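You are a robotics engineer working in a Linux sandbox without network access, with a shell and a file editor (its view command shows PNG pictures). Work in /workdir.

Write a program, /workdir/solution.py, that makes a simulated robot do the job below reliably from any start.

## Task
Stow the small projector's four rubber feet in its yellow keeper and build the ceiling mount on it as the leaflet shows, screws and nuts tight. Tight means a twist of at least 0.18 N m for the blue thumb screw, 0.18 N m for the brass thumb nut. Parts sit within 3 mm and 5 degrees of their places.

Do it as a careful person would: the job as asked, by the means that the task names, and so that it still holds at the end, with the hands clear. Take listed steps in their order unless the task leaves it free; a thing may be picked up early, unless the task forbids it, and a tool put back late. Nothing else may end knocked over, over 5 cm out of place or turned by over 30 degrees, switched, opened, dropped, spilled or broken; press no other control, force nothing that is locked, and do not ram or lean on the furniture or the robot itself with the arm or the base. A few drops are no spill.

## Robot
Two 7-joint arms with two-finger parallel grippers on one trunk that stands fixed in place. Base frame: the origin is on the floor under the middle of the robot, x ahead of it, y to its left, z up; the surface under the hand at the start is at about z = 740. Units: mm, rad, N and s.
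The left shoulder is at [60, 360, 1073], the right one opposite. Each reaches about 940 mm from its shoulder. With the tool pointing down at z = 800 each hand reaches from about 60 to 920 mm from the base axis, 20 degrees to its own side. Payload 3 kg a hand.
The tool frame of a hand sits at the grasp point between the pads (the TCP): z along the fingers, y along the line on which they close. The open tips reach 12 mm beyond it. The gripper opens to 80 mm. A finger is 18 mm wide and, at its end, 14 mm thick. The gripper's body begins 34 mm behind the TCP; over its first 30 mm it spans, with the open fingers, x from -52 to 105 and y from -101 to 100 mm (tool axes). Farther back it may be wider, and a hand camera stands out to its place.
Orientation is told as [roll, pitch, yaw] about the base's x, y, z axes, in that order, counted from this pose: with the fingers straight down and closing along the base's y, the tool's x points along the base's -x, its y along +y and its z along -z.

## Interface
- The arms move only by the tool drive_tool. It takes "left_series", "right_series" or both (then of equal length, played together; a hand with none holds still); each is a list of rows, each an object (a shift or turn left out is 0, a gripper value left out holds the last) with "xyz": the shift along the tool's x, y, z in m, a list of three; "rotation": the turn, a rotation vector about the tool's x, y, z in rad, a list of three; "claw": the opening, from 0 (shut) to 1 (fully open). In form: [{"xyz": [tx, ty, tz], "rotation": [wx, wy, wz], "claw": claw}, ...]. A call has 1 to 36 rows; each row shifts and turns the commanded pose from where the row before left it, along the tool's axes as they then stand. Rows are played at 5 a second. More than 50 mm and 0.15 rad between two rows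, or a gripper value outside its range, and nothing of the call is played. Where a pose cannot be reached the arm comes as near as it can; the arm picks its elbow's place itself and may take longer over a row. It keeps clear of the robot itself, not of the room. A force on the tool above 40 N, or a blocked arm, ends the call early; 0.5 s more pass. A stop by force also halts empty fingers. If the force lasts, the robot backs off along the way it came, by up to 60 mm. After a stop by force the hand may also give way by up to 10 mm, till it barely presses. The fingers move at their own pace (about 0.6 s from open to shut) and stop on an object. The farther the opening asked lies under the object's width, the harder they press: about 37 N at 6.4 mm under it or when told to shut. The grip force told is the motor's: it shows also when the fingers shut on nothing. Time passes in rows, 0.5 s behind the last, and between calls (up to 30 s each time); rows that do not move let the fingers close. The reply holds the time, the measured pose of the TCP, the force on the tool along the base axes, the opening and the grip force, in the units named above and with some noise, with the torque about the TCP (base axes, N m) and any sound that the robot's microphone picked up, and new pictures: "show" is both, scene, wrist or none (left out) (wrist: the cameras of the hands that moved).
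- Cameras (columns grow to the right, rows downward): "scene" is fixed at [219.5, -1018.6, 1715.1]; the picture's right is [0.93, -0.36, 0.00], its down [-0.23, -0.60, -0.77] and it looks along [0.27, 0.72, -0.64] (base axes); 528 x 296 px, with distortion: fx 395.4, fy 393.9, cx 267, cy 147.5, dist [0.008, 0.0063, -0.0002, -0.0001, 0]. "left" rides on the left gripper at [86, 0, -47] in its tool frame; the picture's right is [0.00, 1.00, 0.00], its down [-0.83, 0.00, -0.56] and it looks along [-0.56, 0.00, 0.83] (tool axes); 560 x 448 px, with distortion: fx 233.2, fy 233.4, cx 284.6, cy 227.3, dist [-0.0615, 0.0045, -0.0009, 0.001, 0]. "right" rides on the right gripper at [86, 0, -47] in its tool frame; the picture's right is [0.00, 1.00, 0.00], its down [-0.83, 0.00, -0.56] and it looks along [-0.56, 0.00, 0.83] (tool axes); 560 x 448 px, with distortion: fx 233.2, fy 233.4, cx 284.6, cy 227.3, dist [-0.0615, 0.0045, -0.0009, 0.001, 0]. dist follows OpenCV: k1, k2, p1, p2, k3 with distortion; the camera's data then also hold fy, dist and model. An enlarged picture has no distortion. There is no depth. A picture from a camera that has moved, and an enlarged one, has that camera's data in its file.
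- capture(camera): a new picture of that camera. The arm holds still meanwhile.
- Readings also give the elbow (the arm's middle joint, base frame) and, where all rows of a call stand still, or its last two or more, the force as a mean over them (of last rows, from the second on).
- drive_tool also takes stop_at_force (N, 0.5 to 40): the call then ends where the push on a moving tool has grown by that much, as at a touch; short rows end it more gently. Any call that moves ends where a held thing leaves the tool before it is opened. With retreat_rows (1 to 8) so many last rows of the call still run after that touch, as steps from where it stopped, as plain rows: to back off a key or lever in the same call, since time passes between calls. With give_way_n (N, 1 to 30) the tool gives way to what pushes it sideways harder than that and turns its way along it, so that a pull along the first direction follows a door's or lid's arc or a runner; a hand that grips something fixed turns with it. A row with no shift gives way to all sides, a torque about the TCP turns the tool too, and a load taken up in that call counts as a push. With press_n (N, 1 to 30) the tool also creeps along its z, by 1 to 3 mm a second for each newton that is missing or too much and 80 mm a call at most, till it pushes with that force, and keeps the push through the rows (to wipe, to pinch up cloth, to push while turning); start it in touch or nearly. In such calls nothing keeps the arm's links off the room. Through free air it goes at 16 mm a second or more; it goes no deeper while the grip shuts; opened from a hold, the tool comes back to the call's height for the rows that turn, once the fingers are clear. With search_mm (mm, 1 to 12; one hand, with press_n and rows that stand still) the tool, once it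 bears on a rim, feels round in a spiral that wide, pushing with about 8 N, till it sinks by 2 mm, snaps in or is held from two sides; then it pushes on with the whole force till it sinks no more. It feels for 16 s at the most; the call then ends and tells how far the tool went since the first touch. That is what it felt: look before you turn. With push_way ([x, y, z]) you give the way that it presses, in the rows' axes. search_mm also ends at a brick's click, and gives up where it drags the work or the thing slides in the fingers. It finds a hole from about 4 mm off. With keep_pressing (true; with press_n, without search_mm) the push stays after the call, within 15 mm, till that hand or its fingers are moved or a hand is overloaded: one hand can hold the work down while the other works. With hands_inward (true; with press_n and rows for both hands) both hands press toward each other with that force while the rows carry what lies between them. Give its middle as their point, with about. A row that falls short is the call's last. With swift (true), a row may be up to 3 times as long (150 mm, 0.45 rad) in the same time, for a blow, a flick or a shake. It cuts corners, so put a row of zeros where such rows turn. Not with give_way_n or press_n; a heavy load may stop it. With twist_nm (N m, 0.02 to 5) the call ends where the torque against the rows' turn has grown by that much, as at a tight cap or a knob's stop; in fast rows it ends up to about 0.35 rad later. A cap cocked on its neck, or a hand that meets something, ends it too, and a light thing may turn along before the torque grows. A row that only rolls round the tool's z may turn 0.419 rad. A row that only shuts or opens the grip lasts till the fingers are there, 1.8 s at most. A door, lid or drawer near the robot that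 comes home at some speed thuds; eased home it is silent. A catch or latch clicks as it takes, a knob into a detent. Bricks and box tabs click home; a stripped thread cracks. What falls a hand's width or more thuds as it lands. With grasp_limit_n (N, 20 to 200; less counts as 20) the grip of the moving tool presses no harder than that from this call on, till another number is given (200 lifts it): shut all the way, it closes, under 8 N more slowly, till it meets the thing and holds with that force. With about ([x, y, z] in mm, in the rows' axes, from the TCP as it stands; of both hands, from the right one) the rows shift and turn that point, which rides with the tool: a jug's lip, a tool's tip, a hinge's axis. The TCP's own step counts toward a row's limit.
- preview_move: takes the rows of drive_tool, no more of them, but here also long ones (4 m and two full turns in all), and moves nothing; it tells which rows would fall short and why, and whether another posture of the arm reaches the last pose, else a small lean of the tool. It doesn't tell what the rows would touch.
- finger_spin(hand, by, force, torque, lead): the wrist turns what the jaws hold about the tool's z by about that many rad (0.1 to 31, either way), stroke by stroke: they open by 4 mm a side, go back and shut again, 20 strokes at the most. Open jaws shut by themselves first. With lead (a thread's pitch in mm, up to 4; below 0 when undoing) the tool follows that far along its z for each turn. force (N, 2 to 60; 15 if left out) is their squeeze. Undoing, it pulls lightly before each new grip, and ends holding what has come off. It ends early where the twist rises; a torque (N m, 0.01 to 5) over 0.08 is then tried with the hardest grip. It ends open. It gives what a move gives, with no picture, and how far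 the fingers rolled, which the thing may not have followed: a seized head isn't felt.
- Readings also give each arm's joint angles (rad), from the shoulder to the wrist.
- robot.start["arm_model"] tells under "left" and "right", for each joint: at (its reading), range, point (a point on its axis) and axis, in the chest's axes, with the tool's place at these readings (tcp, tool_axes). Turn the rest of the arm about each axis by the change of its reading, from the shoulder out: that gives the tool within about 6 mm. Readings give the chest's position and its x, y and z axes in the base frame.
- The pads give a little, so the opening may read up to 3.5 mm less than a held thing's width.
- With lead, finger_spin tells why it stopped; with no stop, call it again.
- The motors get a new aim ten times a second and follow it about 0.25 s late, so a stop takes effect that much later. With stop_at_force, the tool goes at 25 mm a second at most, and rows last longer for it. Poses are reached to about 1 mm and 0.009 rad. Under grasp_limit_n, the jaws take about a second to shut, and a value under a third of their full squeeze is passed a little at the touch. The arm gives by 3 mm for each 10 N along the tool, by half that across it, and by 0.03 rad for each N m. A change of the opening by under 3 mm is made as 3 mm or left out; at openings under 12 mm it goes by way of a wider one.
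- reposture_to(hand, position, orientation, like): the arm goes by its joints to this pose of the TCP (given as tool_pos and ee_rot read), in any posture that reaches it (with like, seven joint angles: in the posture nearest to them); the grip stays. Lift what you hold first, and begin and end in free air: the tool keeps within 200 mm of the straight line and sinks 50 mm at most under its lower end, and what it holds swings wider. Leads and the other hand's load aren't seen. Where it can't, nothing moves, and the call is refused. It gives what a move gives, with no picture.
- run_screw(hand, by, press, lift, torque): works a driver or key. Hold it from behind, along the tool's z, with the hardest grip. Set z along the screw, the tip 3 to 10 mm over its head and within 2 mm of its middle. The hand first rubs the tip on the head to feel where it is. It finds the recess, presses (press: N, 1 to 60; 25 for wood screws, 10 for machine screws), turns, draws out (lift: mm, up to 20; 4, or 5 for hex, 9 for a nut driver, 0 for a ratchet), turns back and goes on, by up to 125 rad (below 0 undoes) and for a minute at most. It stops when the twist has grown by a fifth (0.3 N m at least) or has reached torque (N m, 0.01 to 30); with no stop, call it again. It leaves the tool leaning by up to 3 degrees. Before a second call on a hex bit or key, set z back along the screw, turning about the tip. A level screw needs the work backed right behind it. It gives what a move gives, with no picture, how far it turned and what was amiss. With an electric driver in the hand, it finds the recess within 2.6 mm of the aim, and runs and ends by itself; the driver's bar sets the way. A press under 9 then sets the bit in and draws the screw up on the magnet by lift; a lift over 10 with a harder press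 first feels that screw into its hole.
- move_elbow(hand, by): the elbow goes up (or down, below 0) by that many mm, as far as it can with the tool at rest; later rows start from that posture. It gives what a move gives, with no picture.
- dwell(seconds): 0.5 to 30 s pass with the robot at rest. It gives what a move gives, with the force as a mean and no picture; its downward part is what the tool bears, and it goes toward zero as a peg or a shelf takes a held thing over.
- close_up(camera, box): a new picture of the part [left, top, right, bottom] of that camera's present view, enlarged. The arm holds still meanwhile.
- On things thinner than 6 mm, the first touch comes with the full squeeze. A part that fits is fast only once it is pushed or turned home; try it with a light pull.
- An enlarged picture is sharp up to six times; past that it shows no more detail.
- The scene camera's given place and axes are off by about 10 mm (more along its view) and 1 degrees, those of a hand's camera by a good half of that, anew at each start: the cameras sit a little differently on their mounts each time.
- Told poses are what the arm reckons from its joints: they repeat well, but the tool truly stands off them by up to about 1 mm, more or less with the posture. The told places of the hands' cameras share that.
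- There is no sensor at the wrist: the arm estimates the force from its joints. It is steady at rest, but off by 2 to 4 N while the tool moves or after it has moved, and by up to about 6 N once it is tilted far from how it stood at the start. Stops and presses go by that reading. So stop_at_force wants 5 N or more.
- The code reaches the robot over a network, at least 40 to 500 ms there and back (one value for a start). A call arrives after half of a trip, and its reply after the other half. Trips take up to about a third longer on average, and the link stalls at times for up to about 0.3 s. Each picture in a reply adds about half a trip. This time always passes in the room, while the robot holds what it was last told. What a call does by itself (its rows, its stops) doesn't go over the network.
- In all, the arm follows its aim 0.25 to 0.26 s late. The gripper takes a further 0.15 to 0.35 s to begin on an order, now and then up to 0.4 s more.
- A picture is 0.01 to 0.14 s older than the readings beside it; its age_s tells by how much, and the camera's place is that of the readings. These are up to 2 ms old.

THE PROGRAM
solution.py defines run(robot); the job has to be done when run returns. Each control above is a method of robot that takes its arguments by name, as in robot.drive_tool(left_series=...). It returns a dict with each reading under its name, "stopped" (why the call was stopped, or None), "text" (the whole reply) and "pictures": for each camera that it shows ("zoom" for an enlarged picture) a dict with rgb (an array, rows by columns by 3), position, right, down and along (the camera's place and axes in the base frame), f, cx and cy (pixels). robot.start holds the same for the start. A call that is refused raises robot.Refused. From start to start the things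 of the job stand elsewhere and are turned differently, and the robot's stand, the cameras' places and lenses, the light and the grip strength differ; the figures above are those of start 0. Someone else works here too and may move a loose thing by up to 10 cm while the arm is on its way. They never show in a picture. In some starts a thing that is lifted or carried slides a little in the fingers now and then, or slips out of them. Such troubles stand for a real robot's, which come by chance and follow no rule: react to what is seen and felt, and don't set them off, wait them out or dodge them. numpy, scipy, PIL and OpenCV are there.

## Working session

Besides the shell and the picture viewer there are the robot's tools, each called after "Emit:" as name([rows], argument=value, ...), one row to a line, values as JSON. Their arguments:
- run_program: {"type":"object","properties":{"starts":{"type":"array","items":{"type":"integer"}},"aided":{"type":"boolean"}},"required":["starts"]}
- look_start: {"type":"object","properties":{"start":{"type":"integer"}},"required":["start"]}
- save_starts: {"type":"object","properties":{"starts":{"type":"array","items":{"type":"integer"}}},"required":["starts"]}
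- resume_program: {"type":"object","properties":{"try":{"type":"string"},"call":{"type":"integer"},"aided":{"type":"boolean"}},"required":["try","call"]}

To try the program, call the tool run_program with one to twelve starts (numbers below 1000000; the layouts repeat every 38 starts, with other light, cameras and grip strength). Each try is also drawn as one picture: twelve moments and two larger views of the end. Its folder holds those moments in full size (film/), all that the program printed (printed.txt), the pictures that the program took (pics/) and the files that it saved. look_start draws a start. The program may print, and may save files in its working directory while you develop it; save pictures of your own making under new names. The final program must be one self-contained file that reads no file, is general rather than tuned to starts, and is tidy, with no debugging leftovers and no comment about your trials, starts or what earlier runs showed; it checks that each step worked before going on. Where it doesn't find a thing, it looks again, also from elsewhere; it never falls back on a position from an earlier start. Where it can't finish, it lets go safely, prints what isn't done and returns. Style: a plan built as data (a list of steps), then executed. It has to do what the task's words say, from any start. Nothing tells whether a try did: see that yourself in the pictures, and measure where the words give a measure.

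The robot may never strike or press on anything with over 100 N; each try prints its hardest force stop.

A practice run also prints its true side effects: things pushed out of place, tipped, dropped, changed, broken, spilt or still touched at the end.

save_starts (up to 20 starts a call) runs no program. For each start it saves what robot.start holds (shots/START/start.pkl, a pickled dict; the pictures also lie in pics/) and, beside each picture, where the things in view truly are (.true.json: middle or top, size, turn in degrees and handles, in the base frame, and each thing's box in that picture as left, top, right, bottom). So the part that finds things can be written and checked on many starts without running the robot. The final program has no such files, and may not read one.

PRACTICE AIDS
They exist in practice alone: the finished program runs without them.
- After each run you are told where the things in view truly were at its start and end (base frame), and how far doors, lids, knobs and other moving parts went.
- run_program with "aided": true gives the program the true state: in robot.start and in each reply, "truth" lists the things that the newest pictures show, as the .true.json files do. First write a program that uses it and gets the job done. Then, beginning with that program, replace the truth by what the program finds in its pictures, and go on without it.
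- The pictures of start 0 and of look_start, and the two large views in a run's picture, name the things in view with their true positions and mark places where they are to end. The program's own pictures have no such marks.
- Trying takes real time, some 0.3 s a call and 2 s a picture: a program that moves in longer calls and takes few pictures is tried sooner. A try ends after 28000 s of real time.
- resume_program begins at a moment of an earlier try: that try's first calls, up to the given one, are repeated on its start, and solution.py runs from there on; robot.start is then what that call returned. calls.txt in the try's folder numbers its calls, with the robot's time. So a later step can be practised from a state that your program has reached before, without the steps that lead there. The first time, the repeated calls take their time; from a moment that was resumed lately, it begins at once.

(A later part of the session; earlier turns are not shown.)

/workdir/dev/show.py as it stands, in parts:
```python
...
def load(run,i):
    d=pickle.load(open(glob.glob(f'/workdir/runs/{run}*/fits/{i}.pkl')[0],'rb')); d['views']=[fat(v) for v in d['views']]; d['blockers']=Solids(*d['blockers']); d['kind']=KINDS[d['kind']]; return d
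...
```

```bash
cd /workdir; cat src/f_scene.py src/h_planner.py src/i_plan.py src/j_work.py
```

```text
# ------------------------------------------------------------------------------------------------- scene

class Thing:
    def __init__(self, kind, pose):
        self.kind, self.pose = kind, pose
        self.step = None  # the step that has put it in its place

    @property
    def solids(self):
        return self.kind.shape.solids.moved(self.pose)

    @property
    def middle(self):
        return apply(self.pose, self.kind.middle)


class Scene:
    """What is known of the things on the table."""

    def __init__(self, table):
        self.table = table
        self.things = []
        self.free = np.zeros((0, 2))  # points of the table that were seen bare

    def all(self, kind):
        return [thing for thing in self.things if thing.kind is kind]

    @property
    def projector(self):
        return self.all(PROJECTOR)[0]

    def solids(self, *but):
        top = block((-200, -2000, self.table - 60), (2000, 2000, self.table))
        return sum((thing.solids for thing in self.things if thing not in but), top)

    def riders(self):
        """The things that stand on the projector."""
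        local = [np.abs(apply(inverse(self.projector.pose), thing.middle) - [0, 0, 140]) for thing in self.things]
        return [thing for thing, place in zip(self.things, local)
                if (place < [130, 105, 60]).all() and thing.kind is not PROJECTOR]

    def place(self, thing, pose):
        if thing.kind is PROJECTOR:
            for rider in self.riders():
                rider.pose = pose @ inverse(thing.pose) @ rider.pose
        thing.pose = pose


# ----------------------------------------------------------------------------------------------- planner

HOVER = 70.0
Transfer = namedtuple('Transfer', 'hand grip source source_joints target target_joints final')


class Planner:
    """Finds grips, stops on the way and paths that are within reach and clear of the scene."""

    def __init__(self, scene, hands):
        self.scene, self.hands = scene, hands
        self.random = np.random.default_rng(1)

    def chances(self, kind, poses, solids, roll=0.6):
        """Cost (hands x poses x grips) and posture for having the jaws round a thing at each of some poses."""
        tools = (poses[:, None] @ np.array([grip.tool for grip in kind.grips])).reshape(-1, 4, 4)
        lean, rolled = np.arccos(np.clip(-tools[:, 2, 2], -1, 1)), np.abs(tools[:, 2, 1])
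        cost = np.tile([grip.cost for grip in kind.grips], len(poses)) + 0.6 * lean ** 2 + 4 * rolled ** 2
        fingers = np.array([finger_balls(grip.width + JAW_PLAY) for grip in kind.grips])
        live = np.flatnonzero((lean < 1.62) & (rolled < roll))
        for spheres, least, easy in ((PALM[::9], 4, 4), (PALM, 4, 16), (fingers, 0.7, 3)):
            room = solids.room(carried(tools[live], spheres[live % len(fingers)] if spheres is fingers else spheres), easy)
            cost[live] += 1.5 * ((easy - room) / easy) ** 2
            live = live[room >= least]
        costs, joints = np.full((2, len(tools)), np.inf), np.zeros((2, len(tools), 7))
        for k, hand in enumerate(self.hands):
            joints[k, live], strain = hand.arm.postures(tools[live])
            reached = live[np.isfinite(strain)]
            room = solids.room(hand.arm.balls(joints[k, reached]), 10)
            costs[k, reached] = np.where(room >= 10, cost[reached] + strain[np.isfinite(strain)], np.inf)
        return costs.reshape(2, len(poses), -1), joints.reshape(2, len(poses), -1, 7)

    def stops(self, thing, solids):
        """Poses on the table and on the projector where a thing can be set down to be gripped anew."""
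        kind, scene = thing.kind, self.scene
        spots = np.c_[scene.free, np.full(len(scene.free), scene.table + 15)]
        room = Solids(solids.poses[1:], solids.sizes[1:]).distance(spots)
        merit = np.minimum(room, 110 + kind.radius) - 0.08 * np.hypot(spots[:, 0] - 520, spots[:, 1])
        places = []
        while len(places) < 7 and merit.max(initial=-np.inf) > -np.inf:
            best = spots[merit.argmax()]
            merit[np.linalg.norm(spots - best, axis=1) < 90] = -np.inf
            places += [(shift(best[0], best[1], scene.table), kind.rests)]
        if kind in (NUT, SPACER, FOOT, POST, DISC):
            tops = [(0, 0, PLATEAU)] + [(x, 86, DECK) for x in (-45, 0, 45) if kind.round] + [
                (x, 0, DECK) for x in (-110, 110) if kind.round]
            places += [(scene.projector.pose @ shift(*top), kind.rests[:1]) for top in tops]
        found = []
        for place, rests in places:
            for rest in rests:
                count = 1 if kind.round and rest[2, 2] > 0.99 else 6 if kind is DISC else 12
                found += [place @ turn(Z, k * np.pi / 6) @ rest for k in range(count)]
        found = np.reshape(found, (-1, 4, 4))
        return found[solids.room(carried(shift(z=7) @ found, kind.balls), 6) >= 6]

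    def transfers(self, things, goal, noise=0.0, extra=Solids()):
        """Ways, best first, to begin bringing one of the things to the goal (or just elsewhere, without one)."""
        kind = things[0].kind
        found = []
        for staged in (False, True):
            for thing in things:
                solids = self.scene.solids(thing)
                found += self.routes(thing, goal, solids, self.stops(thing, solids + extra) if staged else [], noise)
                if staged and found and min(cost for cost, _, _ in found) < 9:
                    break
            if found and min(cost for cost, _, _ in found) < 5 and not noise:
                break
        return [(thing, transfer) for _, thing, transfer in sorted(found, key=lambda way: way[0])]

    def routes(self, thing, goal, solids, stops, noise):
        kind = thing.kind
        ends = [thing.pose] + ([] if goal is None else [goal])
        nodes = []
        for poses, turns, roll in ((ends, kind.turns, 0.6), (stops, kind.turns[::2 if kind.round else 1], 0.4)):
            if len(poses):
                poses = np.array(poses)[:, None] @ turns
                costs, joints = self.chances(kind, poses.reshape(-1, 4, 4), solids, roll)
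                costs = costs + noise * self.random.random(costs.shape)
                nodes += zip(poses, np.split(costs, len(poses), 1), np.split(joints, len(poses), 1))
        for k, hand in enumerate(self.hands):
            if hand.load is thing:
                nodes[0][1][:] = np.inf
                nodes[0][1][k, 0, [grip is hand.grip for grip in kind.grips]] = 0
        best = np.array([costs.min(1).ravel() for _, costs, _ in nodes])
        to_go = np.full(len(nodes), 0.0 if goal is None else np.inf)
        to_go[0] = np.inf
        if goal is not None:
            to_go[1] = 0.0
            for _ in range(3):
                onward = (best[1:] + to_go[1:, None]).min(0)
                to_go[2:] = (best[2:] + onward).min(1) + 3.0
        total = best[0] + best + to_go[:, None]
        ways = []
        for node, choice in zip(*np.unravel_index(np.argsort(total, axis=None)[:40], total.shape)):
            if np.isfinite(total[node, choice]):
                k, g = divmod(choice, len(kind.grips))
                both = []
                for poses, costs, joints in (nodes[0], nodes[node]):
                    variant = costs[k, :, g].argmin()
                    both += [poses[variant], joints[k, variant, g]]
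                final = goal is not None and node == 1
                ways.append((total[node, choice], thing, Transfer(self.hands[k], kind.grips[g], *both, final)))
        return ways

    def room(self, hand, joints, solids, gap, load=None, most=30.0):
        """The narrowest gap to the scene for each posture of an arm, with a load (kind and hold) if it has one."""
        tools = hand.arm.tool(joints)
        spheres = [carried(tools, np.vstack([PALM, finger_balls(gap)])), hand.arm.balls(joints)]
        if load:
            spheres.append(carried(tools @ load[1], load[0].balls))
        return solids.room(np.hstack(spheres), most)

    def follow(self, hand, joints, poses):
        """Postures near the given one for some poses, or None where one is out of reach."""
        found, cost = hand.arm.postures(np.array(poses), joints, 2.0)
        return found if np.isfinite(cost).all() and np.abs(found - joints).max() < 1.3 else None

    def path(self, hand, goal):
        """Postures that lead the hand to the goal posture with room to spare."""
        solids = self.scene.solids(hand.load)
        load = hand.load and (hand.load.kind, hand.hold)
        start = hand.joints
        ends = self.room(hand, np.array([start, goal]), solids, hand.gap, load)

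        def raised(joints, height):
            pose = hand.arm.tool(joints)
            rise = self.scene.table + height - pose[2, 3]
            if rise < 25:
                return []
            inward = unit((hand.arm.shoulder - pose[:3, 3]) * [1, 1, 0])
            found, cost = hand.arm.postures(frame(rise * Z + inward * [[0], [0.3 * rise], [rise]]) @ pose, joints, 1.0)
            return list(found[np.isfinite(cost)][:1])

        ways = [[goal]]
        for height in (170, 250, 340):
            up, down = raised(start, height), raised(goal, height)
            ways += [down + [goal], up + [goal], up + down + [goal]]
        ways += [raised(start, 340) + [hand.home] + raised(goal, 340) + [goal]]
        worst = []
        for way in ways:
            way = self.subdivided(hand, [start] + way)
            joints = np.vstack([np.linspace(a, b, 2 + int(np.abs(b - a).max() / 0.04)) for a, b in zip(way, way[1:])])
            places = hand.arm.tool(joints)[:, :3, 3]
            wanted = np.minimum(25, np.minimum(ends[0] - 1 + 0.25 * np.linalg.norm(places - places[0], axis=1),
                                               ends[1] - 1 + 0.25 * np.linalg.norm(places - places[-1], axis=1)))
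            room = self.room(hand, joints, solids, hand.gap, load)
            if (room >= wanted).all():
                return way[1:]
            worst.append(((room - np.minimum(wanted, 5)).min(), way[1:]))
        room, way = max(worst, key=lambda entry: entry[0])
        if room < 0:
            raise Setback('no clear path')
        return way

    def subdivided(self, hand, way):
        """The same path with more postures where the tool would stray far from a straight line."""
        if len(way) > 2:
            return self.subdivided(hand, way[:2]) + self.subdivided(hand, way[1:])[1:]
        places = hand.arm.tool(np.linspace(*way, 9))[:, :3, 3]
        stray = np.linalg.norm(places - np.linspace(places[0], places[-1], 9), axis=1).max()
        if stray < 150 and places[:, 2].min() > places[[0, -1], 2].min() - 35:
            return way
        return self.subdivided(hand, [way[0], (way[0] + way[1]) / 2, way[1]])

    def outlook(self, hand, joints, tool, marks, first, load=None, gap=None):
        """A posture near a tool pose from which the camera sees the marks (points and radii).

        first is the pose through which the hand goes on to the tool pose.
        """
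        solids = self.scene.solids(hand.load, *([load[2]] if load else []))
        offsets = [(up, back, side) for up in (15, 40, 70) for back in (0, 50, 100) for side in (0, 50, 100)]
        poses = np.array([shift(z=up) @ first @ shift(x=-side, z=-back) for up, back, side in offsets])
        found, cost = hand.arm.postures(poses, joints, 1.0)
        cost = cost + np.linalg.norm(poses[:, :3, 3] - first[:3, 3], axis=1) / 40
        ring = np.vstack([np.c_[circle(*point[:2], radius)[::9], np.full(8, point[2])] for point, radius in marks])
        for k in np.flatnonzero(np.isfinite(cost)):
            camera = poses[k] @ hand.mount
            hiding = hand_solids(gap).moved(poses[k]) + solids.near(camera[:3, 3], 250)
            if load:
                hiding = hiding + load[0].shape.solids.moved(poses[k] @ load[1])
            local = apply(inverse(camera), ring)
            seen = (np.abs(local[:, :2]) < local[:, 2:] * [0.95, 0.75]).all(1) & (hiding.hits(camera[:3, 3], ring) > 0.9)
            cost[k] += 15 * (1 - seen.mean())
        for k in np.argsort(cost)[:np.isfinite(cost).sum()]:
            way = self.follow(hand, found[k], [between(poses[k], first, share) for share in (0, 0.25, 0.5, 0.75, 1)])
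            if way is not None and (self.room(hand, way, solids, gap, load) > [8, 4, 3, 2, 0]).all():
                return found[k]


# -------------------------------------------------------------------------------------------------- plan

Step = namedtuple('Step', 'text kind seat marks way depth pitch', defaults=(-Z, 6.0, 0.0))
"""One part to bring to its seat (projector's frame). marks: what it goes into or onto, each as the step that
placed that thing (None for the projector) and a point; way and depth: how it goes in; pitch: of its thread."""


def build_plan():
    feet = [Step(f'stow rubber foot {k + 1} in the keeper', FOOT, shift(x, y, RING_FLOOR), [(None, (x, y, 88))], depth=5.5)
            for k, (x, y) in enumerate(RINGS)]
    spacers = [Step(f'set spacer {k + 1} in its socket', SPACER, shift(x, y, SOCKET_FLOOR), [(None, (x, y, 94))], depth=5.0)
               for k, (x, y) in enumerate(SOCKETS)]
    bores = [(spacer, (x, y, 107.5)) for spacer, (x, y) in zip(spacers, SOCKETS)]
    arms = [Step(f'lay arm {k + 1} on its spacers', ARM, half @ shift(STUD_X, 0, ARM_TOP), bores[2 * k:2 * k + 2], depth=2.5)
            for k, half in enumerate(HALVES)]
    screws = [Step(f'screw in thumb screw {k + 1}', SCREW, shift(x, y, ARM_TOP), [bores[k]], depth=21.5, pitch=0.8)
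              for k, (x, y) in enumerate(SOCKETS)]
    studs = [(arm, (x, 0, 120)) for arm, x in zip(arms, (STUD_X, -STUD_X))]
    disc = Step('lay the disc on the studs', DISC, shift(z=DISC_TOP), studs, depth=15.5)
    nuts = [Step(f'screw on thumb nut {k + 1}', NUT, shift(*stud[1][:2], DISC_TOP), [stud], depth=12.5, pitch=1.0)
            for k, stud in enumerate(studs)]
    cheeks = [(disc, (0, y, DISC_TOP + PIN_HEIGHT)) for y in (-CHEEK, CHEEK)]
    post = Step('set the drop post in the clevis', POST, shift(z=DISC_TOP), cheeks, depth=45.5)
    pin = Step('push the locking pin in', PIN, frame(cheeks[0][1], rotation(X, np.pi / 2)), cheeks, Y, 46.0)
    return feet + spacers + arms + screws + [disc] + nuts + [post, pin]


# -------------------------------------------------------------------------------------------------- work

SURE = 0.45  # the share of a model's edges that has to show for a fit to count


class Worker:
    """Carries out steps: looks, picks, puts, screws, and checks each result."""

    def __init__(self, robot):
        readings = dict(robot.start)
        self.hands = [Hand(robot, side, readings) for side in ('left', 'right')]
        self.scene = Scene(table=740.0)
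        self.planner = Planner(self.scene, self.hands)

    # moving about

    def travel(self, hand, joints):
        for other in self.hands:
            if other is not hand and np.abs(other.joints - other.home).max() > 0.5:
                self.follow_path(other, other.home)
        self.follow_path(hand, joints)

    def follow_path(self, hand, joints):
        for posture in self.planner.path(hand, joints):
            stopped = hand.reposture(posture)
            if stopped:
                raise Setback(f'the {hand.side} arm was stopped: {stopped}')

    # measuring

    def refit(self, thing, views, search=4.0, spread=(3, 3, 2, 0.05, 0.05, 0.05), axes=np.eye(3)):
        """Measure a thing anew near where it is thought to be; tells whether it was there."""
        views = [view for view in views if view]
        blockers = self.scene.solids(thing)
        found = fit(thing.kind.shape, thing.pose, views, spread, blockers, 0.0, 1.2, axes=axes)
        if search and found.support < 0.8:
            other = fit(thing.kind.shape, thing.pose, views, spread, blockers, search, 1.0, axes=axes)
            found = max(found, other, key=lambda each: each.support)
        if found.support < SURE or found.count < 15:
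            return False
        self.scene.place(thing, found.pose)
        return True

    def check_hold(self, hand):
        """Make sure that the load is still in the jaws, and measure how it lies there."""
        thing = hand.load
        if hand.gap < hand.grip.width - 4:
            hand.load = None
            raise Setback(f'the {thing.kind.name} is not in the jaws')
        view = hand.look(thing.middle, thing.kind.radius + 4)
        if self.refit(thing, [view], 4.0, (1.5, 0.4, 1.5, 0.015, 0.05, 0.015), hand.pose[:3, :3]):
            hand.hold = inverse(hand.pose) @ thing.pose

    def anchor(self, step):
        return next(thing for thing in self.scene.things if thing.step is step) if step else self.scene.projector

    def marks(self, step):
        """Where the step's marks are now, going by the things that bear them."""
        return np.array([apply(self.anchor(by).pose @ inverse(by.seat if by else np.eye(4)), point)
                         for by, point in step.marks])

    def goal(self, step):
        base, marks = self.scene.projector.pose, self.marks(step)
        planned = apply(base, [point for _, point in step.marks])
        twist = angle_about(Z, planned[-1] - planned[0], marks[-1] - marks[0]) if len(marks) > 1 else 0.0
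        return frame(marks.mean(0)) @ turn(Z, twist) @ frame(-planned.mean(0)) @ base @ step.seat

    def measure_site(self, hand, step):
        """Measure the things that the step's part goes into or onto."""
        for thing in {self.anchor(by): None for by, _ in step.marks}:
            marks = self.marks(step)[[self.anchor(by) is thing for by, _ in step.marks]]
            view = hand.look(marks.mean(0), 14 if thing.kind is SPACER else 40 if thing.kind is DISC else 26)
            if not self.refit(thing, [view], 3.0, (1.5, 1.5, 1.0, 0.003, 0.003, 0.01 if thing.kind is DISC else 0.003)):
                raise Setback(f'the {thing.kind.name} is not seen where it should be')

    # picking and putting

    def pick(self, thing, transfer):
        hand, grip = transfer.hand, transfer.grip
        thing.pose = transfer.source
        hover = self.planner.follow(hand, transfer.source_joints, [thing.pose @ grip.tool @ shift(z=-HOVER)])
        self.travel(hand, hover[0])
        hand.jaws(grip.width + JAW_PLAY)
        if not self.refit(thing, [hand.look(thing.middle, thing.kind.radius + 8)], 7.0):
            raise Setback(f'the {thing.kind.name} is not seen where it should be')
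        tool = thing.pose @ grip.tool
        lowest = (carried(tool[None], finger_balls(grip.width + JAW_PLAY))[0] @ [0, 0, 1, -1]).min()
        tool = shift(z=max(0, self.scene.table + 1.2 - lowest)) @ tool
        stopped = hand.move(tool @ shift(z=-26), step=25) or hand.move(tool, step=5, stop_at_force=7)
        if stopped and apart(hand.pose, tool)[0] > 2.5:
            hand.move(tool @ shift(z=-HOVER))
            raise Setback(f'the fingers met something on the way to the {thing.kind.name}')
        hand.jaws(0)
        if abs(hand.gap - grip.width + 1) > 3.5:
            hand.jaws(max(hand.gap, grip.width) + JAW_PLAY)
            hand.move(tool @ shift(z=-HOVER))
            raise Setback(f'the jaws did not close on the {thing.kind.name} as planned')
        hold = inverse(hand.pose) @ thing.pose
        hold[1, 3] = inverse(grip.tool)[1, 3]
        hand.load, hand.grip, hand.hold = thing, grip, hold
        hand.move(shift(z=25) @ hand.pose, step=9, rest=1)
        self.check_hold(hand)

    def put(self, step, transfer):
        """Bring the load to a stop on its way or into its seat."""
        hand, target = transfer.hand, transfer.target
        thing = hand.load
        way, depth = (self.scene.projector.pose[:3, :3] @ step.way, step.depth) if transfer.final else (-Z, 2.0)

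        def tool(height):
            return frame(-height * way) @ target @ inverse(hand.hold)

        marks = [(mark, 8) for mark in self.marks(step)] if transfer.final else [(target[:3, 3], 8)]
        outlook = self.planner.outlook(hand, transfer.target_joints, tool(0), marks, tool(depth + 8),
                                       (thing.kind, hand.hold, thing), hand.gap)
        if outlook is None:
            raise Setback('no clear way in')
        self.travel(hand, outlook)
        if transfer.final:
            variant = inverse(self.goal(step)) @ target
            self.measure_site(hand, step)
            target = self.goal(step) @ variant
        self.check_hold(hand)
        hand.move(tool(depth + 8), step=25)
        hand.move(tool(depth + 2), step=3)
        hand.move(tool(-1.0), step=2.5, stop_at_force=7)
        left = (target[:3, 3] - thing.pose[:3, 3]) @ way
        print('   left %.2f' % left, 'off', thing.pose[:3, 3] - target[:3, 3], 'F', hand.reading('ft_force'))
        return target

    def release(self, hand):
        thing, hand.load = hand.load, None
        hand.jaws(hand.grip.width + JAW_PLAY)
        hand.move(hand.pose @ shift(z=-HOVER), step=18, rest=1)
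        return self.refit(thing, [hand.look(thing.middle, thing.kind.radius + 8)])
```

```bash
cd /workdir; cat dev/h.py dev/exp2.py dev/show.py dev/env.py dev/m2.py dev/build.sh dev/collect1.py; ls ck runs
```

```text
import pickle,time,os,glob,traceback
np.set_printoptions(precision=2,suppress=True,linewidth=170)
LOG=dict(n=0,calls=0)
KINDS=[FOOT,SPACER,SCREW,NUT,PIN,ARM,DISC,POST,PROJECTOR,SCREW_TRAY,ARM_TRAY,STAND,LEAFLET]
def slim(v): return dict(jpg=cv2.imencode('.jpg',v.rgb,[1,97,cv2.IMWRITE_JPEG_SAMPLING_FACTOR,cv2.IMWRITE_JPEG_SAMPLING_FACTOR_444])[1],f=v.focal,cx=v.centre[0],cy=v.centre[1],pose=v.pose,hand=(v.hand.poses,v.hand.sizes))
_refit=Worker.refit; _fit=fit; LAST=[]
def fit(*a,**k):
    r=_fit(*a,**k); LAST.append(r); return r
def refit(self,thing,views,*a,**k):
    old=thing.pose; del LAST[:]; ok=_refit(self,thing,views,*a,**k); LOG['n']+=1; b=self.scene.solids(thing)
    best=max(LAST,key=lambda f:f.support) if LAST else Fit(old,0,0,0); d=apply(best.pose,thing.kind.middle)-apply(old,thing.kind.middle)
    print('  fit#%d %s %s sup %s n %d d'%(LOG['n'],thing.kind.name,'ok' if ok else 'FAIL',[round(float(f.support),2) for f in LAST][:4],best.count),d,'rot %.1f'%np.degrees(apart(old,best.pose)[1]))
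    os.makedirs('fits',exist_ok=True)
    pickle.dump(dict(kind=thing.kind.name,old=old,new=best.pose,views=[slim(v) for v in views if v],blockers=(b.poses,b.sizes),a=a,k=k),open('fits/%d.pkl'%LOG['n'],'wb'))
    return ok
Worker.refit=refit
_call=Hand.call
def call(self,control,**a):
    LOG['calls']+=1; r=_call(self,control,**a)
    if r.get('stopped'): print('   [%d %s stopped: %s]'%(LOG['calls'],control,str(r['stopped'])[:150]))
    if control=='finger_spin' or 'search_mm' in a or 'ound' in r.get('text',''): print('   TEXT',' | '.join(l for l in r['text'].split('\n') if not l.startswith(('left_','right_','chest','t:')))[:420])
    return r
Hand.call=call
def save(w,plan,k):
    h=w.hands[0]; h.call('dwell',seconds=0.5); os.makedirs('/workdir/ck',exist_ok=True)
    st=dict(k=k,calls=LOG['calls'],n=LOG['n'],model=h.readings['arm_model'],pics=LOG['pics'],mounts=[x.mount for x in w.hands],table=w.scene.table,free=w.scene.free,
        things=[(t.kind.name,t.pose,[i for i,s in enumerate(plan) if s is t.step]) for t in w.scene.things])
    pickle.dump(st,open('/workdir/ck/%s.pkl'%key(h.readings),'wb')); print('== checkpoint step',k,'call',LOG['calls'],'t',h.readings['t'],'cpu %.0f'%time.process_time())
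def key(r): return '%.1f_%.1f_%.1f'%(r['t'],r['left_tool_pos'][0],r['right_tool_pos'][0])
def restore(robot,plan):
    f='/workdir/ck/%s.pkl'%key(robot.start)
    if robot.start['t']<1: LOG['pics']=robot.start['pictures']; return Worker(robot),None
    st=pickle.load(open(f,'rb')); robot.start['arm_model']=st['model']; robot.start['pictures']=LOG['pics']=st['pics']; w=Worker(robot)
    LOG['calls']=st['calls']; LOG['n']=st['n']; w.scene.table=st['table']; w.scene.free=st['free']
    for x,m in zip(w.hands,st['mounts']): x.mount=m
    for n,p,s in st['things']:
        t=Thing([k for k in KINDS if k.name==n][0],p); t.step=plan[s[0]] if s else None; w.scene.things.append(t)
    return w,st['k']
def scene0(w):
    M=pickle.load(open('/workdir/dev/M0.pkl','rb'))
    for h in w.hands: h.mount=M[h.side]
    P=shift(672.3,4.4,739.5)@turn(Z,rad(-179.25)); T=[(PROJECTOR,P)]+[(FOOT,P@shift(x,y,89)) for x,y in SOCKETS]
    T+=[(SPACER,shift(x,y,740)) for x,y in[(596,-440),(614,-403),(580,-154),(472,47)]]
    for x,y,a in[(478,-122,-24),(457,-68,94)]: T+=[(SCREW,shift(x,y,740)@turn(Z,rad(a+180))@SCREW.rests[0])]
    T+=[(ARM,shift(x,y,z)@turn(Z,rad(a))@turn(Y,rad(19))@shift(-22.5,0,2)) for x,y,z,a in[(633,389,752,80),(621,211,758,-83)]]
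    T+=[(DISC,shift(770,-322,743)@turn(Z,rad(5))),(POST,shift(794.6,316,740)@turn(Z,rad(-68.3))),(PIN,frame([543,-337,764.5],swing(Z,-X))),(NUT,shift(547.4,-444.4,740))]
    T+=[(SCREW_TRAY,shift(585,-285,740)),(ARM_TRAY,shift(606,224,740)),(STAND,shift(775,228,740)),(LEAFLET,shift(848,10,740))]
    w.scene.things=[Thing(*t) for t in T]
    w.scene.free=np.array([(x,y) for x in range(380,760,20) for y in range(-400,400,20)],float)
def run(robot):
    plan=build_plan(); w,k0=restore(robot,plan)
    if k0 is None: scene0(w); k0=0
    for k in range(k0,19):
        step=plan[k]; print('STEP',k,step.text)
        for n in range(4):
          try:
            loose=[t for t in w.scene.all(step.kind) if not t.step]; t0=time.process_time()
            if not loose: break
            thing,tr=w.planner.transfers(loose,w.goal(step),n*.5)[0]
            print(' transfer',tr.hand.side,thing.middle,'->',tr.target[:3,3],tr.final,'lean',np.degrees(np.arccos([-(p@tr.grip.tool)[2,2] for p in(tr.source,tr.target)])),'%.1fs'%(time.process_time()-t0))
            if not tr.hand.load: w.pick(thing,tr)
            print('   gap',tr.hand.gap); target=w.put(step,tr); extra(w,step,tr,k); w.release(tr.hand); print('   result',to_twist(inverse(target)@thing.pose)*[1,1,1,57,57,57])
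            if tr.final:
                thing.pose=min(thing.pose@step.kind.turns,key=lambda p:apart(p,w.goal(step))[1]); thing.step=step
                if step.kind is SCREW: tighten(w,thing,step)
                break
          except Setback as e:
            print('SETBACK',e); h=tr.hand
            if h.load and h.gap<h.grip.width-3: h.load=None
            if not h.load:
                h.jaws(60); T=frame(thing.middle+[0,0,200])@turn(Z,1.5*(1 if h.side=='right' else -1))@turn(Y,.3)@frame(axes=DOWN); w.travel(h,h.arm.postures(T[None])[0][0]); v=h.look(thing.middle,160)
                F=[_fit(thing.kind.shape,shift(*thing.middle[:2],740+z)@turn(Z,a)@thing.kind.rests[0],[v],(30,30,5,.1,.1,.2),Solids(),45,3) for a in np.arange(24)*np.pi/12 for z in(0,6)]
                f=max(F,key=lambda f:f.support); print('refound',f.support,f.pose[:3,3]); thing.pose=f.pose
        save(w,plan,k+1)
def spin_on(h,step):
    for i in range(5):
        z=h.pose[2,3]; q=h.joints[6]; t=h.readings['t']; r=h.call('finger_spin',hand=h.side,by=20,force=15,torque=0.25,lead=step.pitch); print('   spin dz %.2f q7 %.2f->%.2f dt %.0f gap %.1f'%(h.pose[2,3]-z,q,h.joints[6],h.readings['t']-t,h.gap),h.reading('ft_force'))
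        cv2.imwrite('spin%d.png'%LOG['calls'],h.look(h.pose[:3,3]-[0,0,10],30).rgb[::-1,::-1,::-1])
        if 'twist' in r['text']: break
def tighten(w,thing,step):
    g=[g for g in SCREW.grips if g.tool[2,2]<-.999][0]; P=frame(thing.pose[:3,3])@SPINS
    c=[h.arm.postures(P@g.tool) for h in w.hands]; k=int(np.argmin([np.sort(x[1])[8] for x in c])); h=w.hands[k]; q,cost=c[k]; i=np.argmin(cost+.3*(q[:,6]+.8)**2)
    tr=Transfer(h,g,P[i],q[i],None,None,True); w.pick.__func__
    thing.pose=P[i]; w.travel(h,w.planner.follow(h,q[i],[P[i]@g.tool@shift(z=-70)])[0]); h.jaws(35); w.refit(thing,[h.look(thing.middle,30)]); print('   before',apply(inverse(w.scene.projector.pose),thing.pose[:3,3]),thing.pose[:3,2])
    T=frame(apply(thing.pose,[0,0,13]))@frame(axes=P[i][:3,:3])@shift(z=-13)@g.tool; h.move(T@shift(z=-26)); h.move(T,step=5,stop_at_force=7); spin_on(h,step)
    h.move(h.pose@shift(z=-70),step=20,rest=1); w.refit(thing,[h.look(thing.middle,30)]); print('   after',apply(inverse(w.scene.projector.pose),thing.pose[:3,3]),thing.pose[:3,2])
def extra(w,step,tr,k):
    h=tr.hand
    if k==0:
        for n in (5,15,28):
            r=h.play([{'xyz':[0,0,0]}]*8,press_n=n); print('press',n,h.pose[:3,3],h.reading('ft_force'))
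            v=h.look(h.load.middle,25); cv2.imwrite('press%d.png'%n,v.rgb[::-1,::-1,::-1])
        h.move(shift(z=3)@h.pose,step=1,rest=3); print('pull',h.pose[:3,3],h.reading('ft_force')); h.move(shift(z=-3)@h.pose,step=1,stop_at_force=6)
    if step.kind is NUT and tr.final: spin_on(h,step)
# usage: show.py RUN ids... [c=cols s=scale] : overlays (green=new, magenta=old if o=1)
exec(open('/workdir/dev/env.py').read())
KINDS={k.name:k for k in globals().values() if isinstance(k,Kind)}
def fat(d): return View(dict(rgb=cv2.imdecode(d['jpg'],1),f=d['f'],cx=d['cx'],cy=d['cy']),d['pose'],Solids(*d['hand']))
def load(run,i):
    d=pickle.load(open(glob.glob(f'/workdir/runs/{run}*/fits/{i}.pkl')[0],'rb')); d['views']=[fat(v) for v in d['views']]; d['blockers']=Solids(*d['blockers']); d['kind']=KINDS[d['kind']]; return d
if __name__=='__main__' and len(sys.argv)>2:
    o=dict(c=4,s=.7,o=0,g=.7,n=1); o.update({a[0]:float(a[2:]) for a in sys.argv[2:] if '=' in a}); I=[];L=[]
    for i in sys.argv[2:]:
        if '=' in i: continue
        d=load(sys.argv[1],i)
        for v in d['views'][:4]: I.append(draw(v,[(d['kind'].shape,d['new'])]*int(o['n'])+[(d['kind'].shape,d['old'])]*int(o['o']),d['blockers'],o['g'])); L.append(i)
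    sheet(I,'/workdir/m1.png',int(o['c']),o['s'],labels=L)
import glob,pickle,sys,json,os,time
os.environ.setdefault('OPENBLAS_NUM_THREADS','1')
for _f in sorted(glob.glob('/workdir/src/*.py')): exec(compile(open(_f).read(),_f,'exec'))
np.set_printoptions(precision=2,suppress=True,linewidth=170)
def draw(view,items,blockers=None,gamma=0.7,size=None):
    im=(255*(view.rgb/255.)**gamma).astype(np.uint8).copy()
    for k,(sh,po) in enumerate(items):
        p,t=view.edges(sh,po,blockers or Solids(),most=1500)
        for u in view.project(apply(po,p)): cv2.circle(im,tuple(np.round(u*16).astype(int)),12,[(0,255,0),(255,0,255),(0,255,255)][k%3],-1,cv2.LINE_AA,4)
    return im
def sheet(ims,out,cols=3,scale=1.0,rot=True,labels=None):
    w,h=int(560*scale),int(448*scale); o=[]
    for k,m in enumerate(ims):
        m=cv2.resize(m[::-1,::-1] if rot else m,(w,h),interpolation=cv2.INTER_AREA).copy()
        if labels: cv2.putText(m,str(labels[k]),(3,14),0,0.45,(255,255,0),1,cv2.LINE_AA)
        o.append(m)
    while len(o)%cols: o.append(o[0]*0)
    cv2.imwrite(out,np.vstack([np.hstack(o[i:i+cols]) for i in range(0,len(o),cols)])[...,::-1])
def camT(p):
    T=np.eye(4); u,_,v=np.linalg.svd(np.array([p['right'],p['down'],p['along']]).T); T[:3,:3]=u@v; T[:3,3]=p['position']; return T
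exec(open('/workdir/dev/meas.py').read())
def keeper(hx=69.,hy=13.,pitch=36.,ro=12.,ri=9.6,h=5.5,t=.5):
    s=Shape(1.5).box((-hx,-hy,-t),(hx,hy,0),foot=False)
    for k in range(4): s.lathe([(ro,0),(ro,h),(ri,h),(ri,0)],shift((k-1.5)*pitch+1e-3))
    return s
K=keeper(); T0=shift(671.3,87,822.4)@turn(Z,rad(-179.3))
for h in('right','left'):
    V=views('keeper',hand=h); F=[fit(K,T0,[v],[5,5,5,.1,.1,.1],search=3,play=.01) for v in V]
    for mode in('told','tool'):
        B=[v.told if mode=='told' else v.tool for v in V]; C=[inverse(v.pose)@f.pose for v,f in zip(V,F)]
        M0=inverse(B[0])@V[0].pose
        def err(x):
            W=frame(x[6:9])@T0@from_twist(np.r_[0,0,0,x[9:]]); o=[]
            for b,c in zip(B,C):
                e=b@M0@from_twist(x[:6])@c; o.append(np.r_[e[:3,3]-W[:3,3],to_twist(e@inverse(W))[3:]])
            return np.array(o)
        L=[np.linalg.inv(np.linalg.cholesky(np.linalg.inv(f.information)+np.diag([.2**2]*3+[.001**2]*3))) for f in F]
        x=least_squares(lambda x:np.concatenate([l@e for l,e in zip(L,err(x))]),np.zeros(12)).x
        print(h,mode,x*([1,1,1,1e3,1e3,1e3]*2),'rms',(err(x)**2).mean(0)**.5*[1,1,1,1e3,1e3,1e3])
    print(err(x)*[1,1,1,1e3,1e3,1e3]); print([round(f.support,2) for f in F], np.diag(np.linalg.inv(F[0].information))**.5*[1,1,1,1e3,1e3,1e3])
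    NEW=globals().get('NEW',{}); NEW[h]=M0@from_twist(x[:6]); print(NEW[h][:3,3])
pickle.dump(NEW,open('/workdir/dev/M0.pkl','wb'))
#!/bin/bash
cd /workdir; cat src/*.py $(for e in "$@"; do echo dev/$e.py; done) > solution.py; python -c "import ast;ast.parse(open('solution.py').read())" && wc -l solution.py
def run(robot):
    a=A(robot); D=[]
    def shot(h,tag,P,rad,T,R):
        p0,_=a.pose(h)
        if np.linalg.norm(np.array(T)-p0)>100 or Rot.from_matrix(a.pose(h)[1].T@R).magnitude()>0.5:
            z=max(p0[2],T[2],960)
            if z>p0[2]+5: a.go(h,[p0[0],p0[1],z])
            a.go(h,[T[0],T[1],z],R)
        a.go(h,T,R); a.upd(robot.dwell(seconds=0.5))
        Tp,Rp=a.pose(h); d=Rp.T@(np.array(P)-Tp)-CAMP; al=d@CAMA; u=284.6+233*d[1]/al; v=227.3+233*(d@[-.8278,0,-.561])/al; w=233*rad/al
        D.append((tag,h,a.pose(h),a.zoom(h,[u-w*1.25,v-w,u+w*1.25,v+w])))
    def look(h,tag,P,rad,dist,yaw,pitch):
        R=rpy(0,pitch,yaw); shot(h,tag,P,rad,np.array(P)-R@(CAMA*dist+CAMP),R)
    a.go('left',[450,450,1100])
    K=[672,84,826]
    for y,p,d in [(0,0,200),(0.8,0,200),(1.6,0,200),(2.4,0,200),(1.6,0,300),(1.6,-.45,200),(0,-.5,200),(-.8,0,200)]: look('right','keeper',K,85,d,y,p)
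    for y,p in [(0,0),(1.6,0),(0,-.5)]:
        look('right','proj',[672,5,820],150,300,y,p)
        look('right','socket',[573,-69,834],25,150,y,p)
    for tag,P,r in [('spacer',[472,47,749],20),('screw',[478,-122,753],30),('nut',[575,-483,748],22),('nut2',[668,-168,752],25),('pin',[551,-337,764],48)]:
        for y,p in [(0,0),(1.6,0),(0,-.6)]:
            if tag=='nut2': y=[0,1.6,.8][[(0,0),(1.6,0),(0,-.6)].index((y,p))]
            look('right',tag,P,r,190 if tag in('nut2','spacer') else 165,y,p)
    for y,p in [(0,0),(1.6,0),(0,-.5)]: look('right','tray',[590,-285,750],115,250,y,p)
    for y,p in [(0,0),(1.6,0),(0.8,-.6),(0,-.7)]: look('right','disc',[770,-322,760],85,215,y,p)
    shot('right','fingers',[500,-300,1000],25,[500,-300,1000],rpy(0,0,0)); a.claw('right',20)
    shot('right','fingers',[500,-300,1000],25,[500,-300,1000],rpy(0,0,0))
    a.go('right',[450,-450,1100],rpy(0,0,0))
    for y,p,d in [(0,0,200),(-0.8,0,200),(-1.6,0,200),(-2.4,0,200),(-1.6,0,300),(-1.6,-.45,200),(0,-.5,200),(.8,0,200)]: look('left','keeper',K,85,d,y,p)
    for y,p in [(0,0),(-1.6,0),(1.5,0),(1.4,-.85),(0,-.8)]: look('left','arm',[633,389,752],90,215,y,p)
    for y,p in [(0,0),(-1.6,0),(0,-.7),(-1.,-.7)]: look('left','post',[795,316,790],60,210,y,p)
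    for y,p in [(0,0),(-1.6,0),(0,-.6)]: look('left','armtray',[600,235,750],115,250,y,p)
    for y,p in [(0,0),(-1.,-.2)]: look('left','stand',[770,230,750],50,220,y,p)
    for y,p in [(-.5,-.4),(-1.,-.3)]: look('left','leaflet',[950,30,860],260,450,y,p)
    pickle.dump(D,open('views.pkl','wb'))
ck:
101.0_380.2_616.6.pkl
117.0_379.9_621.0.pkl
126.2_380.0_573.1.pkl
151.2_380.0_570.6.pkl
159.5_380.0_573.1.pkl
179.1_770.4_380.2.pkl
196.8_379.9_571.8.pkl
207.6_380.1_763.8.pkl
225.2_379.9_752.5.pkl
26.0_725.1_379.8.pkl
39.2_724.6_380.0.pkl
50.3_689.1_379.8.pkl
63.5_690.3_380.0.pkl
73.0_654.6_379.8.pkl
86.8_650.7_380.0.pkl

runs:
003_start0
004_start0
005_start0
006_start0
006_start1
006_start10
006_start11
006_start2
006_start3
006_start4
006_start5
006_start6
006_start7
006_start8
006_start9
007_start0
008_start0
009_start0
010_start0
011_start0
012_start0
013_start0
```

View /workdir/start0/pics/000_scene.png

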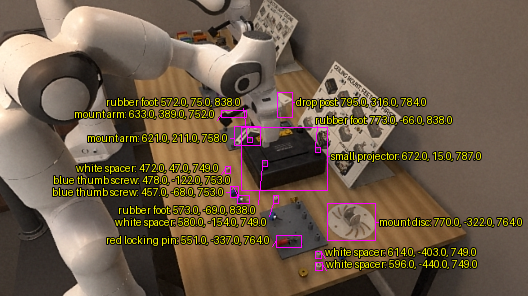

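```bash
cd /workdir; tail -n 50 runs/013_start0/printed.txt; tail -n 25 runs/013_start0/calls.txt | cut -c1-220; ls runs/013_start0; cat shots/0/pics/*scene.true.json | head -c 1500
```

```text
 transfer right [ 596.   -440.    749.45] -> [573.19 -68.68 829.55] True lean [0.   0.28] 0.5s
  fit#21 spacer ok sup [0.86] n 172 d [ 0.09  0.64 -0.69] rot 0.2
SETBACK the jaws did not close on the spacer as planned
refound 0.7809830256485438 [ 614.07 -401.64  737.43]
 transfer right [ 614.   -403.    749.45] -> [573.19 -68.68 829.55] True lean [0.   0.28] 1.6s
  fit#22 spacer ok sup [0.87] n 171 d [ 0.18  0.49 -0.34] rot 0.1
  fit#23 spacer ok sup [0.75, 0.75] n 118 d [0.05 0.32 0.02] rot 0.3
   gap 15.1
  fit#24 projector ok sup [0.68, 0.68] n 128 d [ 0.36 -1.34  0.62] rot 0.1
  fit#25 spacer ok sup [0.73, 0.73] n 117 d [-0.04  0.03 -0.02] rot 0.1
   left -0.40 off [-0.52  0.94 -0.4 ] F [-1.1  3.3  2. ]
  fit#26 spacer ok sup [0.87] n 151 d [-0.39 -0.55 -0.88] rot 0.3
   result [ 0.39  0.87 -1.28 -0.16 -0.06  0.08]
== checkpoint step 5 call 117 t 159.5 cpu 6
STEP 5 set spacer 2 in its socket
 transfer right [ 614.09 -401.69  746.87] -> [571.79  73.92 829.6 ] True lean [0.35 0.31] 0.3s
  fit#27 spacer FAIL sup [0.03, 0.09] n 151 d [2.85 3.44 1.41] rot 0.2
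SETBACK the spacer is not seen where it should be
refound 0.5642616811075899 [ 636.01 -358.03  738.55]
 transfer right [472.    47.   749.45] -> [571.79  73.92 829.6 ] True lean [0.   0.31] 1.6s
  fit#28 spacer ok sup [0.86] n 171 d [ 0.31 -0.36 -0.25] rot 0.2
  fit#29 spacer ok sup [0.77, 0.77] n 119 d [0.39 0.03 0.03] rot 0.5
   gap 15.1
  fit#30 projector ok sup [0.66, 0.66] n 195 d [-0.75  0.35  0.15] rot 0.0
  fit#31 spacer ok sup [0.81] n 119 d [-0.01  0.01 -0.03] rot 0.1
   left -0.37 off [ 0.45  0.41 -0.38] F [ 2.3  3.3 -0.1]
  fit#32 spacer ok sup [0.84] n 151 d [-0.11 -0.22 -0.42] rot 0.4
   result [ 0.43 -0.06 -0.8   0.17 -0.42  0.04]
== checkpoint step 6 call 143 t 196.8 cpu 9
STEP 6 set spacer 3 in its socket
 transfer right [ 580.   -154.    749.45] -> [771.07  76.75 829.19] True lean [15.   14.73] 0.2s
  fit#33 spacer ok sup [0.8] n 172 d [ 0.48  1.18 -0.36] rot 0.2
  fit#34 spacer ok sup [0.73, 0.73] n 108 d [ 0.36  0.67 -0.05] rot 0.5
   gap 14.9
  fit#35 projector ok sup [0.63, 0.63] n 133 d [-0.44  0.54  1.2 ] rot 0.1
  fit#36 spacer ok sup [0.79, 0.79] n 107 d [-1.54 -0.87  0.48] rot 0.7
   left 1.17 off [ 0.57 -0.16  1.17] F [2.4 2.  2.1]
  fit#37 spacer ok sup [0.37, 0.73] n 149 d [ 0.33 -0.11 -2.75] rot 0.3
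   result [ 0.6  -0.65 -1.57  0.15  0.01 -0.09]
== checkpoint step 7 call 163 t 225.2 cpu 10
STEP 7 set spacer 4 in its socket
Traceback (most recent call last):
  File "solution.py", line 1335, in run
    thing,tr=w.planner.transfers(loose,w.goal(step),n*.5)[0]
             ~~~~~~~~~~~~~~~~~~~~~~~~~~~~~~~~~~~~~~~~~~~~^^^
IndexError: list index out of range
139 192.1 s drive_tool
140 193.3 s drive_tool
141 195.1 s drive_tool
142 195.4 s close_up
143 196.8 s dwell
144 199.9 s reposture_to
145 202.1 s reposture_to
146 203.1 s drive_tool
147 203.4 s close_up
148 204.8 s drive_tool
149 206.8 s drive_tool
150 208.2 s drive_tool
151 209.8 s drive_tool
152 210.0 s close_up
153 211.8 s reposture_to
154 214.9 s reposture_to
155 215.2 s close_up
156 215.7 s close_up
157 216.9 s drive_tool
158 218.3 s drive_tool
159 219.8 s drive_tool
160 221.7 s drive_tool
161 223.4 s drive_tool
162 223.7 s close_up
163 225.2 s dwell
calls.txt
film
film.png
fits
pics
press15.png
press28.png
press5.png
printed.txt
solution.py
{"time_s": 0.0, "things": [{"name": "small projector", "centre": [672.0, 15.0, 787.0], "size": [260.0, 231.0, 94.0], "yaw": -179.0, "tilt": 0, "foot_top_z": [740.0, 834.0], "box": [241, 127, 327, 190]}, {"name": "rubber foot", "centre": [772.0, 78.0, 838.0], "size": [17.0, 16.0, 17.0], "yaw": -179.0, "tilt": 0, "foot_top_z": [829.0, 846.0]}, {"name": "rubber foot", "centre": [773.0, -66.0, 838.0], "size": [17.0, 16.0, 17.0], "yaw": -179.0, "tilt": 0, "foot_top_z": [829.0, 846.0], "box": [315, 147, 320, 152]}, {"name": "rubber foot", "centre": [572.0, 75.0, 838.0], "size": [17.0, 16.0, 17.0], "yaw": -179.0, "tilt": 0, "foot_top_z": [829.0, 846.0], "box": [247, 137, 252, 142]}, {"name": "rubber foot", "centre": [573.0, -69.0, 838.0], "size": [17.0, 16.0, 17.0], "yaw": -179.0, "tilt":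 0, "foot_top_z": [829.0, 846.0], "box": [262, 160, 267, 166]}, {"name": "white spacer", "centre": [596.0, -440.0, 749.0], "size": [17.0, 17.0, 18.0], "yaw": -167.0, "tilt": 0, "foot_top_z": [740.0, 758.0], "box": [315, 262, 322, 270]}, {"name": "white spacer", "centre": [614.0, -403.0, 749.0], "size": [17.0, 17.0, 18.0], "yaw": -74.0, "tilt": 0, "foot_top_z": [740.0, 758.0], "box": [315, 251, 321, 258]}, {"name": "white spacer", "centre": [580.0, -154.0, 749.0], "size": [17.0, 17.0, 18.0], "yaw": 43.0, "tilt": 0, "foot_top_z": [740.0, 758.0], "box": [273, 195, 278, 203]}, {"name": "white spacer", "centre": [472.0, 47.0, 749.0], "size": [17.0, 17.0, 18.0], "yaw": 77.0, "tilt": 0, "foot_top_z": [740.
```

```bash
cd /workdir; cat dev/ortho.py dev/mont.py; python - <<'E'
import pickle,numpy as np,json
np.set_printoptions(precision=1,suppress=True)
D=pickle.load(open('runs/006_start3/survey.pkl','rb'))
print(len(D))
for t,h,p,pic in D[:40]: print(t,h,p[0],np.round(pic['along'],2),round(pic['f']),round(pic['cx']),round(pic['cy']))
E
python dev/mont.py m1.png 4 0.75 0 $(for s in 1 4 11 12 15 18 20 21 24 27 32 34; do echo shots/$s/pics/*scene.png; done)
```

```text
import sys,glob; sys.path.insert(0,'/workdir/dev')
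from lib0 import *
def ortho(D,res=1.0,z=745):
    xs=np.arange(1020,280,-res); ys=np.arange(640,-560,-res)
    P=np.stack([*np.meshgrid(xs,ys,indexing='ij'),np.full((len(xs),len(ys)),z)],-1)
    out=np.zeros(P.shape[:2]+(3,),np.uint8); best=np.full(P.shape[:2],-1.)
    for tag,h,pose,p in D:
        uv=proj(p,P).astype(np.float32); H,W=p['rgb'].shape[:2]
        d=P-p['position']; n=np.linalg.norm(d,axis=-1)
        v=(d@p['down'])/(d@p['along'])
        ok=(uv[...,0]>0)&(uv[...,0]<W-1)&(uv[...,1]>0)&(uv[...,1]<H-1)&(d@p['along']>0)&(v<0.28)
        sc=np.where(ok,-d[...,2]/n*(1 if 'dist' not in p else 0.3),-1)
        im=cv2.remap(p['rgb'],uv[...,0],uv[...,1],cv2.INTER_LINEAR)
        m=sc>best; out[m]=im[m]; best[m]=sc[m]
    return out
if __name__=='__main__':
    ims=[]
    for s in sys.argv[2:]:
        D=pickle.load(open(glob.glob(f'/workdir/runs/00[6-9]_start{s}/survey.pkl')[0],'rb'))
        o=ortho(D,1.3); o=(255*(o/255.)**0.8).astype(np.uint8); cv2.putText(o,s,(5,25),0,0.9,(0,255,0),2); ims.append(o)
    while len(ims)%2: ims.append(ims[0]*0)
    cv2.imwrite(sys.argv[1],np.vstack([np.hstack(ims[i:i+2]) for i in range(0,len(ims),2)])[...,::-1])
import sys
from PIL import Image, ImageDraw
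def mont(files,out,cols=3,scale=1.0,rot=0,label=True):
    ims=[Image.open(f).convert('RGB').rotate(rot,expand=True) for f in files]
    w=max(i.width for i in ims);h=max(i.height for i in ims)
    w=int(w*scale);h=int(h*scale)
    rows=(len(ims)+cols-1)//cols
    W=Image.new('RGB',(w*cols,h*rows))
    for k,(m,f) in enumerate(zip(ims,files)):
        m=m.resize((int(m.width*scale),int(m.height*scale)),Image.LANCZOS)
        if label: ImageDraw.Draw(m).text((3,3),'/'.join(f.split('/')[-3::2]),fill=(0,255,0))
        W.paste(m,((k%cols)*w,(k//cols)*h))
    W.save(out)
if __name__=='__main__':
    out=sys.argv[1];cols=int(sys.argv[2]);sc=float(sys.argv[3]);rot=int(sys.argv[4])
    mont(sys.argv[5:],out,cols,sc,rot)
20
A right [ 469.3 -230.3 1089.3] [ 0.6 -0.  -0.8] 233 285 227
A right [ 469.3 -230.3 1089.3] [ 0.6 -0.  -0.8] 396 530 451
A right [ 469.3 -230.3 1089.3] [ 0.6 -0.  -0.8] 399 30 451
A right [ 469.3 -230.3 1089.3] [ 0.6 -0.  -0.8] 456 528 273
A right [ 469.3 -230.3 1089.3] [ 0.6 -0.  -0.8] 458 31 273
A left [ 470.2  259.8 1089.5] [ 0.6  0.  -0.8] 233 285 227
A left [ 470.2  259.8 1089.5] [ 0.6  0.  -0.8] 396 530 451
A left [ 470.2  259.8 1089.5] [ 0.6  0.  -0.8] 399 30 451
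A left [ 470.2  259.8 1089.5] [ 0.6  0.  -0.8] 456 528 273
A left [ 470.2  259.8 1089.5] [ 0.6  0.  -0.8] 458 31 273
B right [ 745.1 -200.5 1038.6] [ 0.6 -0.  -0.8] 233 285 227
B right [ 745.1 -200.5 1038.6] [ 0.6 -0.  -0.8] 396 530 451
B right [ 745.1 -200.5 1038.6] [ 0.6 -0.  -0.8] 399 30 451
B right [ 745.1 -200.5 1038.6] [ 0.6 -0.  -0.8] 456 528 273
B right [ 745.1 -200.5 1038.6] [ 0.6 -0.  -0.8] 458 31 273
B left [ 744.3  229.2 1039.6] [ 0.6  0.  -0.8] 233 285 227
B left [ 744.3  229.2 1039.6] [ 0.6  0.  -0.8] 396 530 451
B left [ 744.3  229.2 1039.6] [ 0.6  0.  -0.8] 399 30 451
B left [ 744.3  229.2 1039.6] [ 0.6  0.  -0.8] 456 528 273
B left [ 744.3  229.2 1039.6] [ 0.6  0.  -0.8] 458 31 273
```

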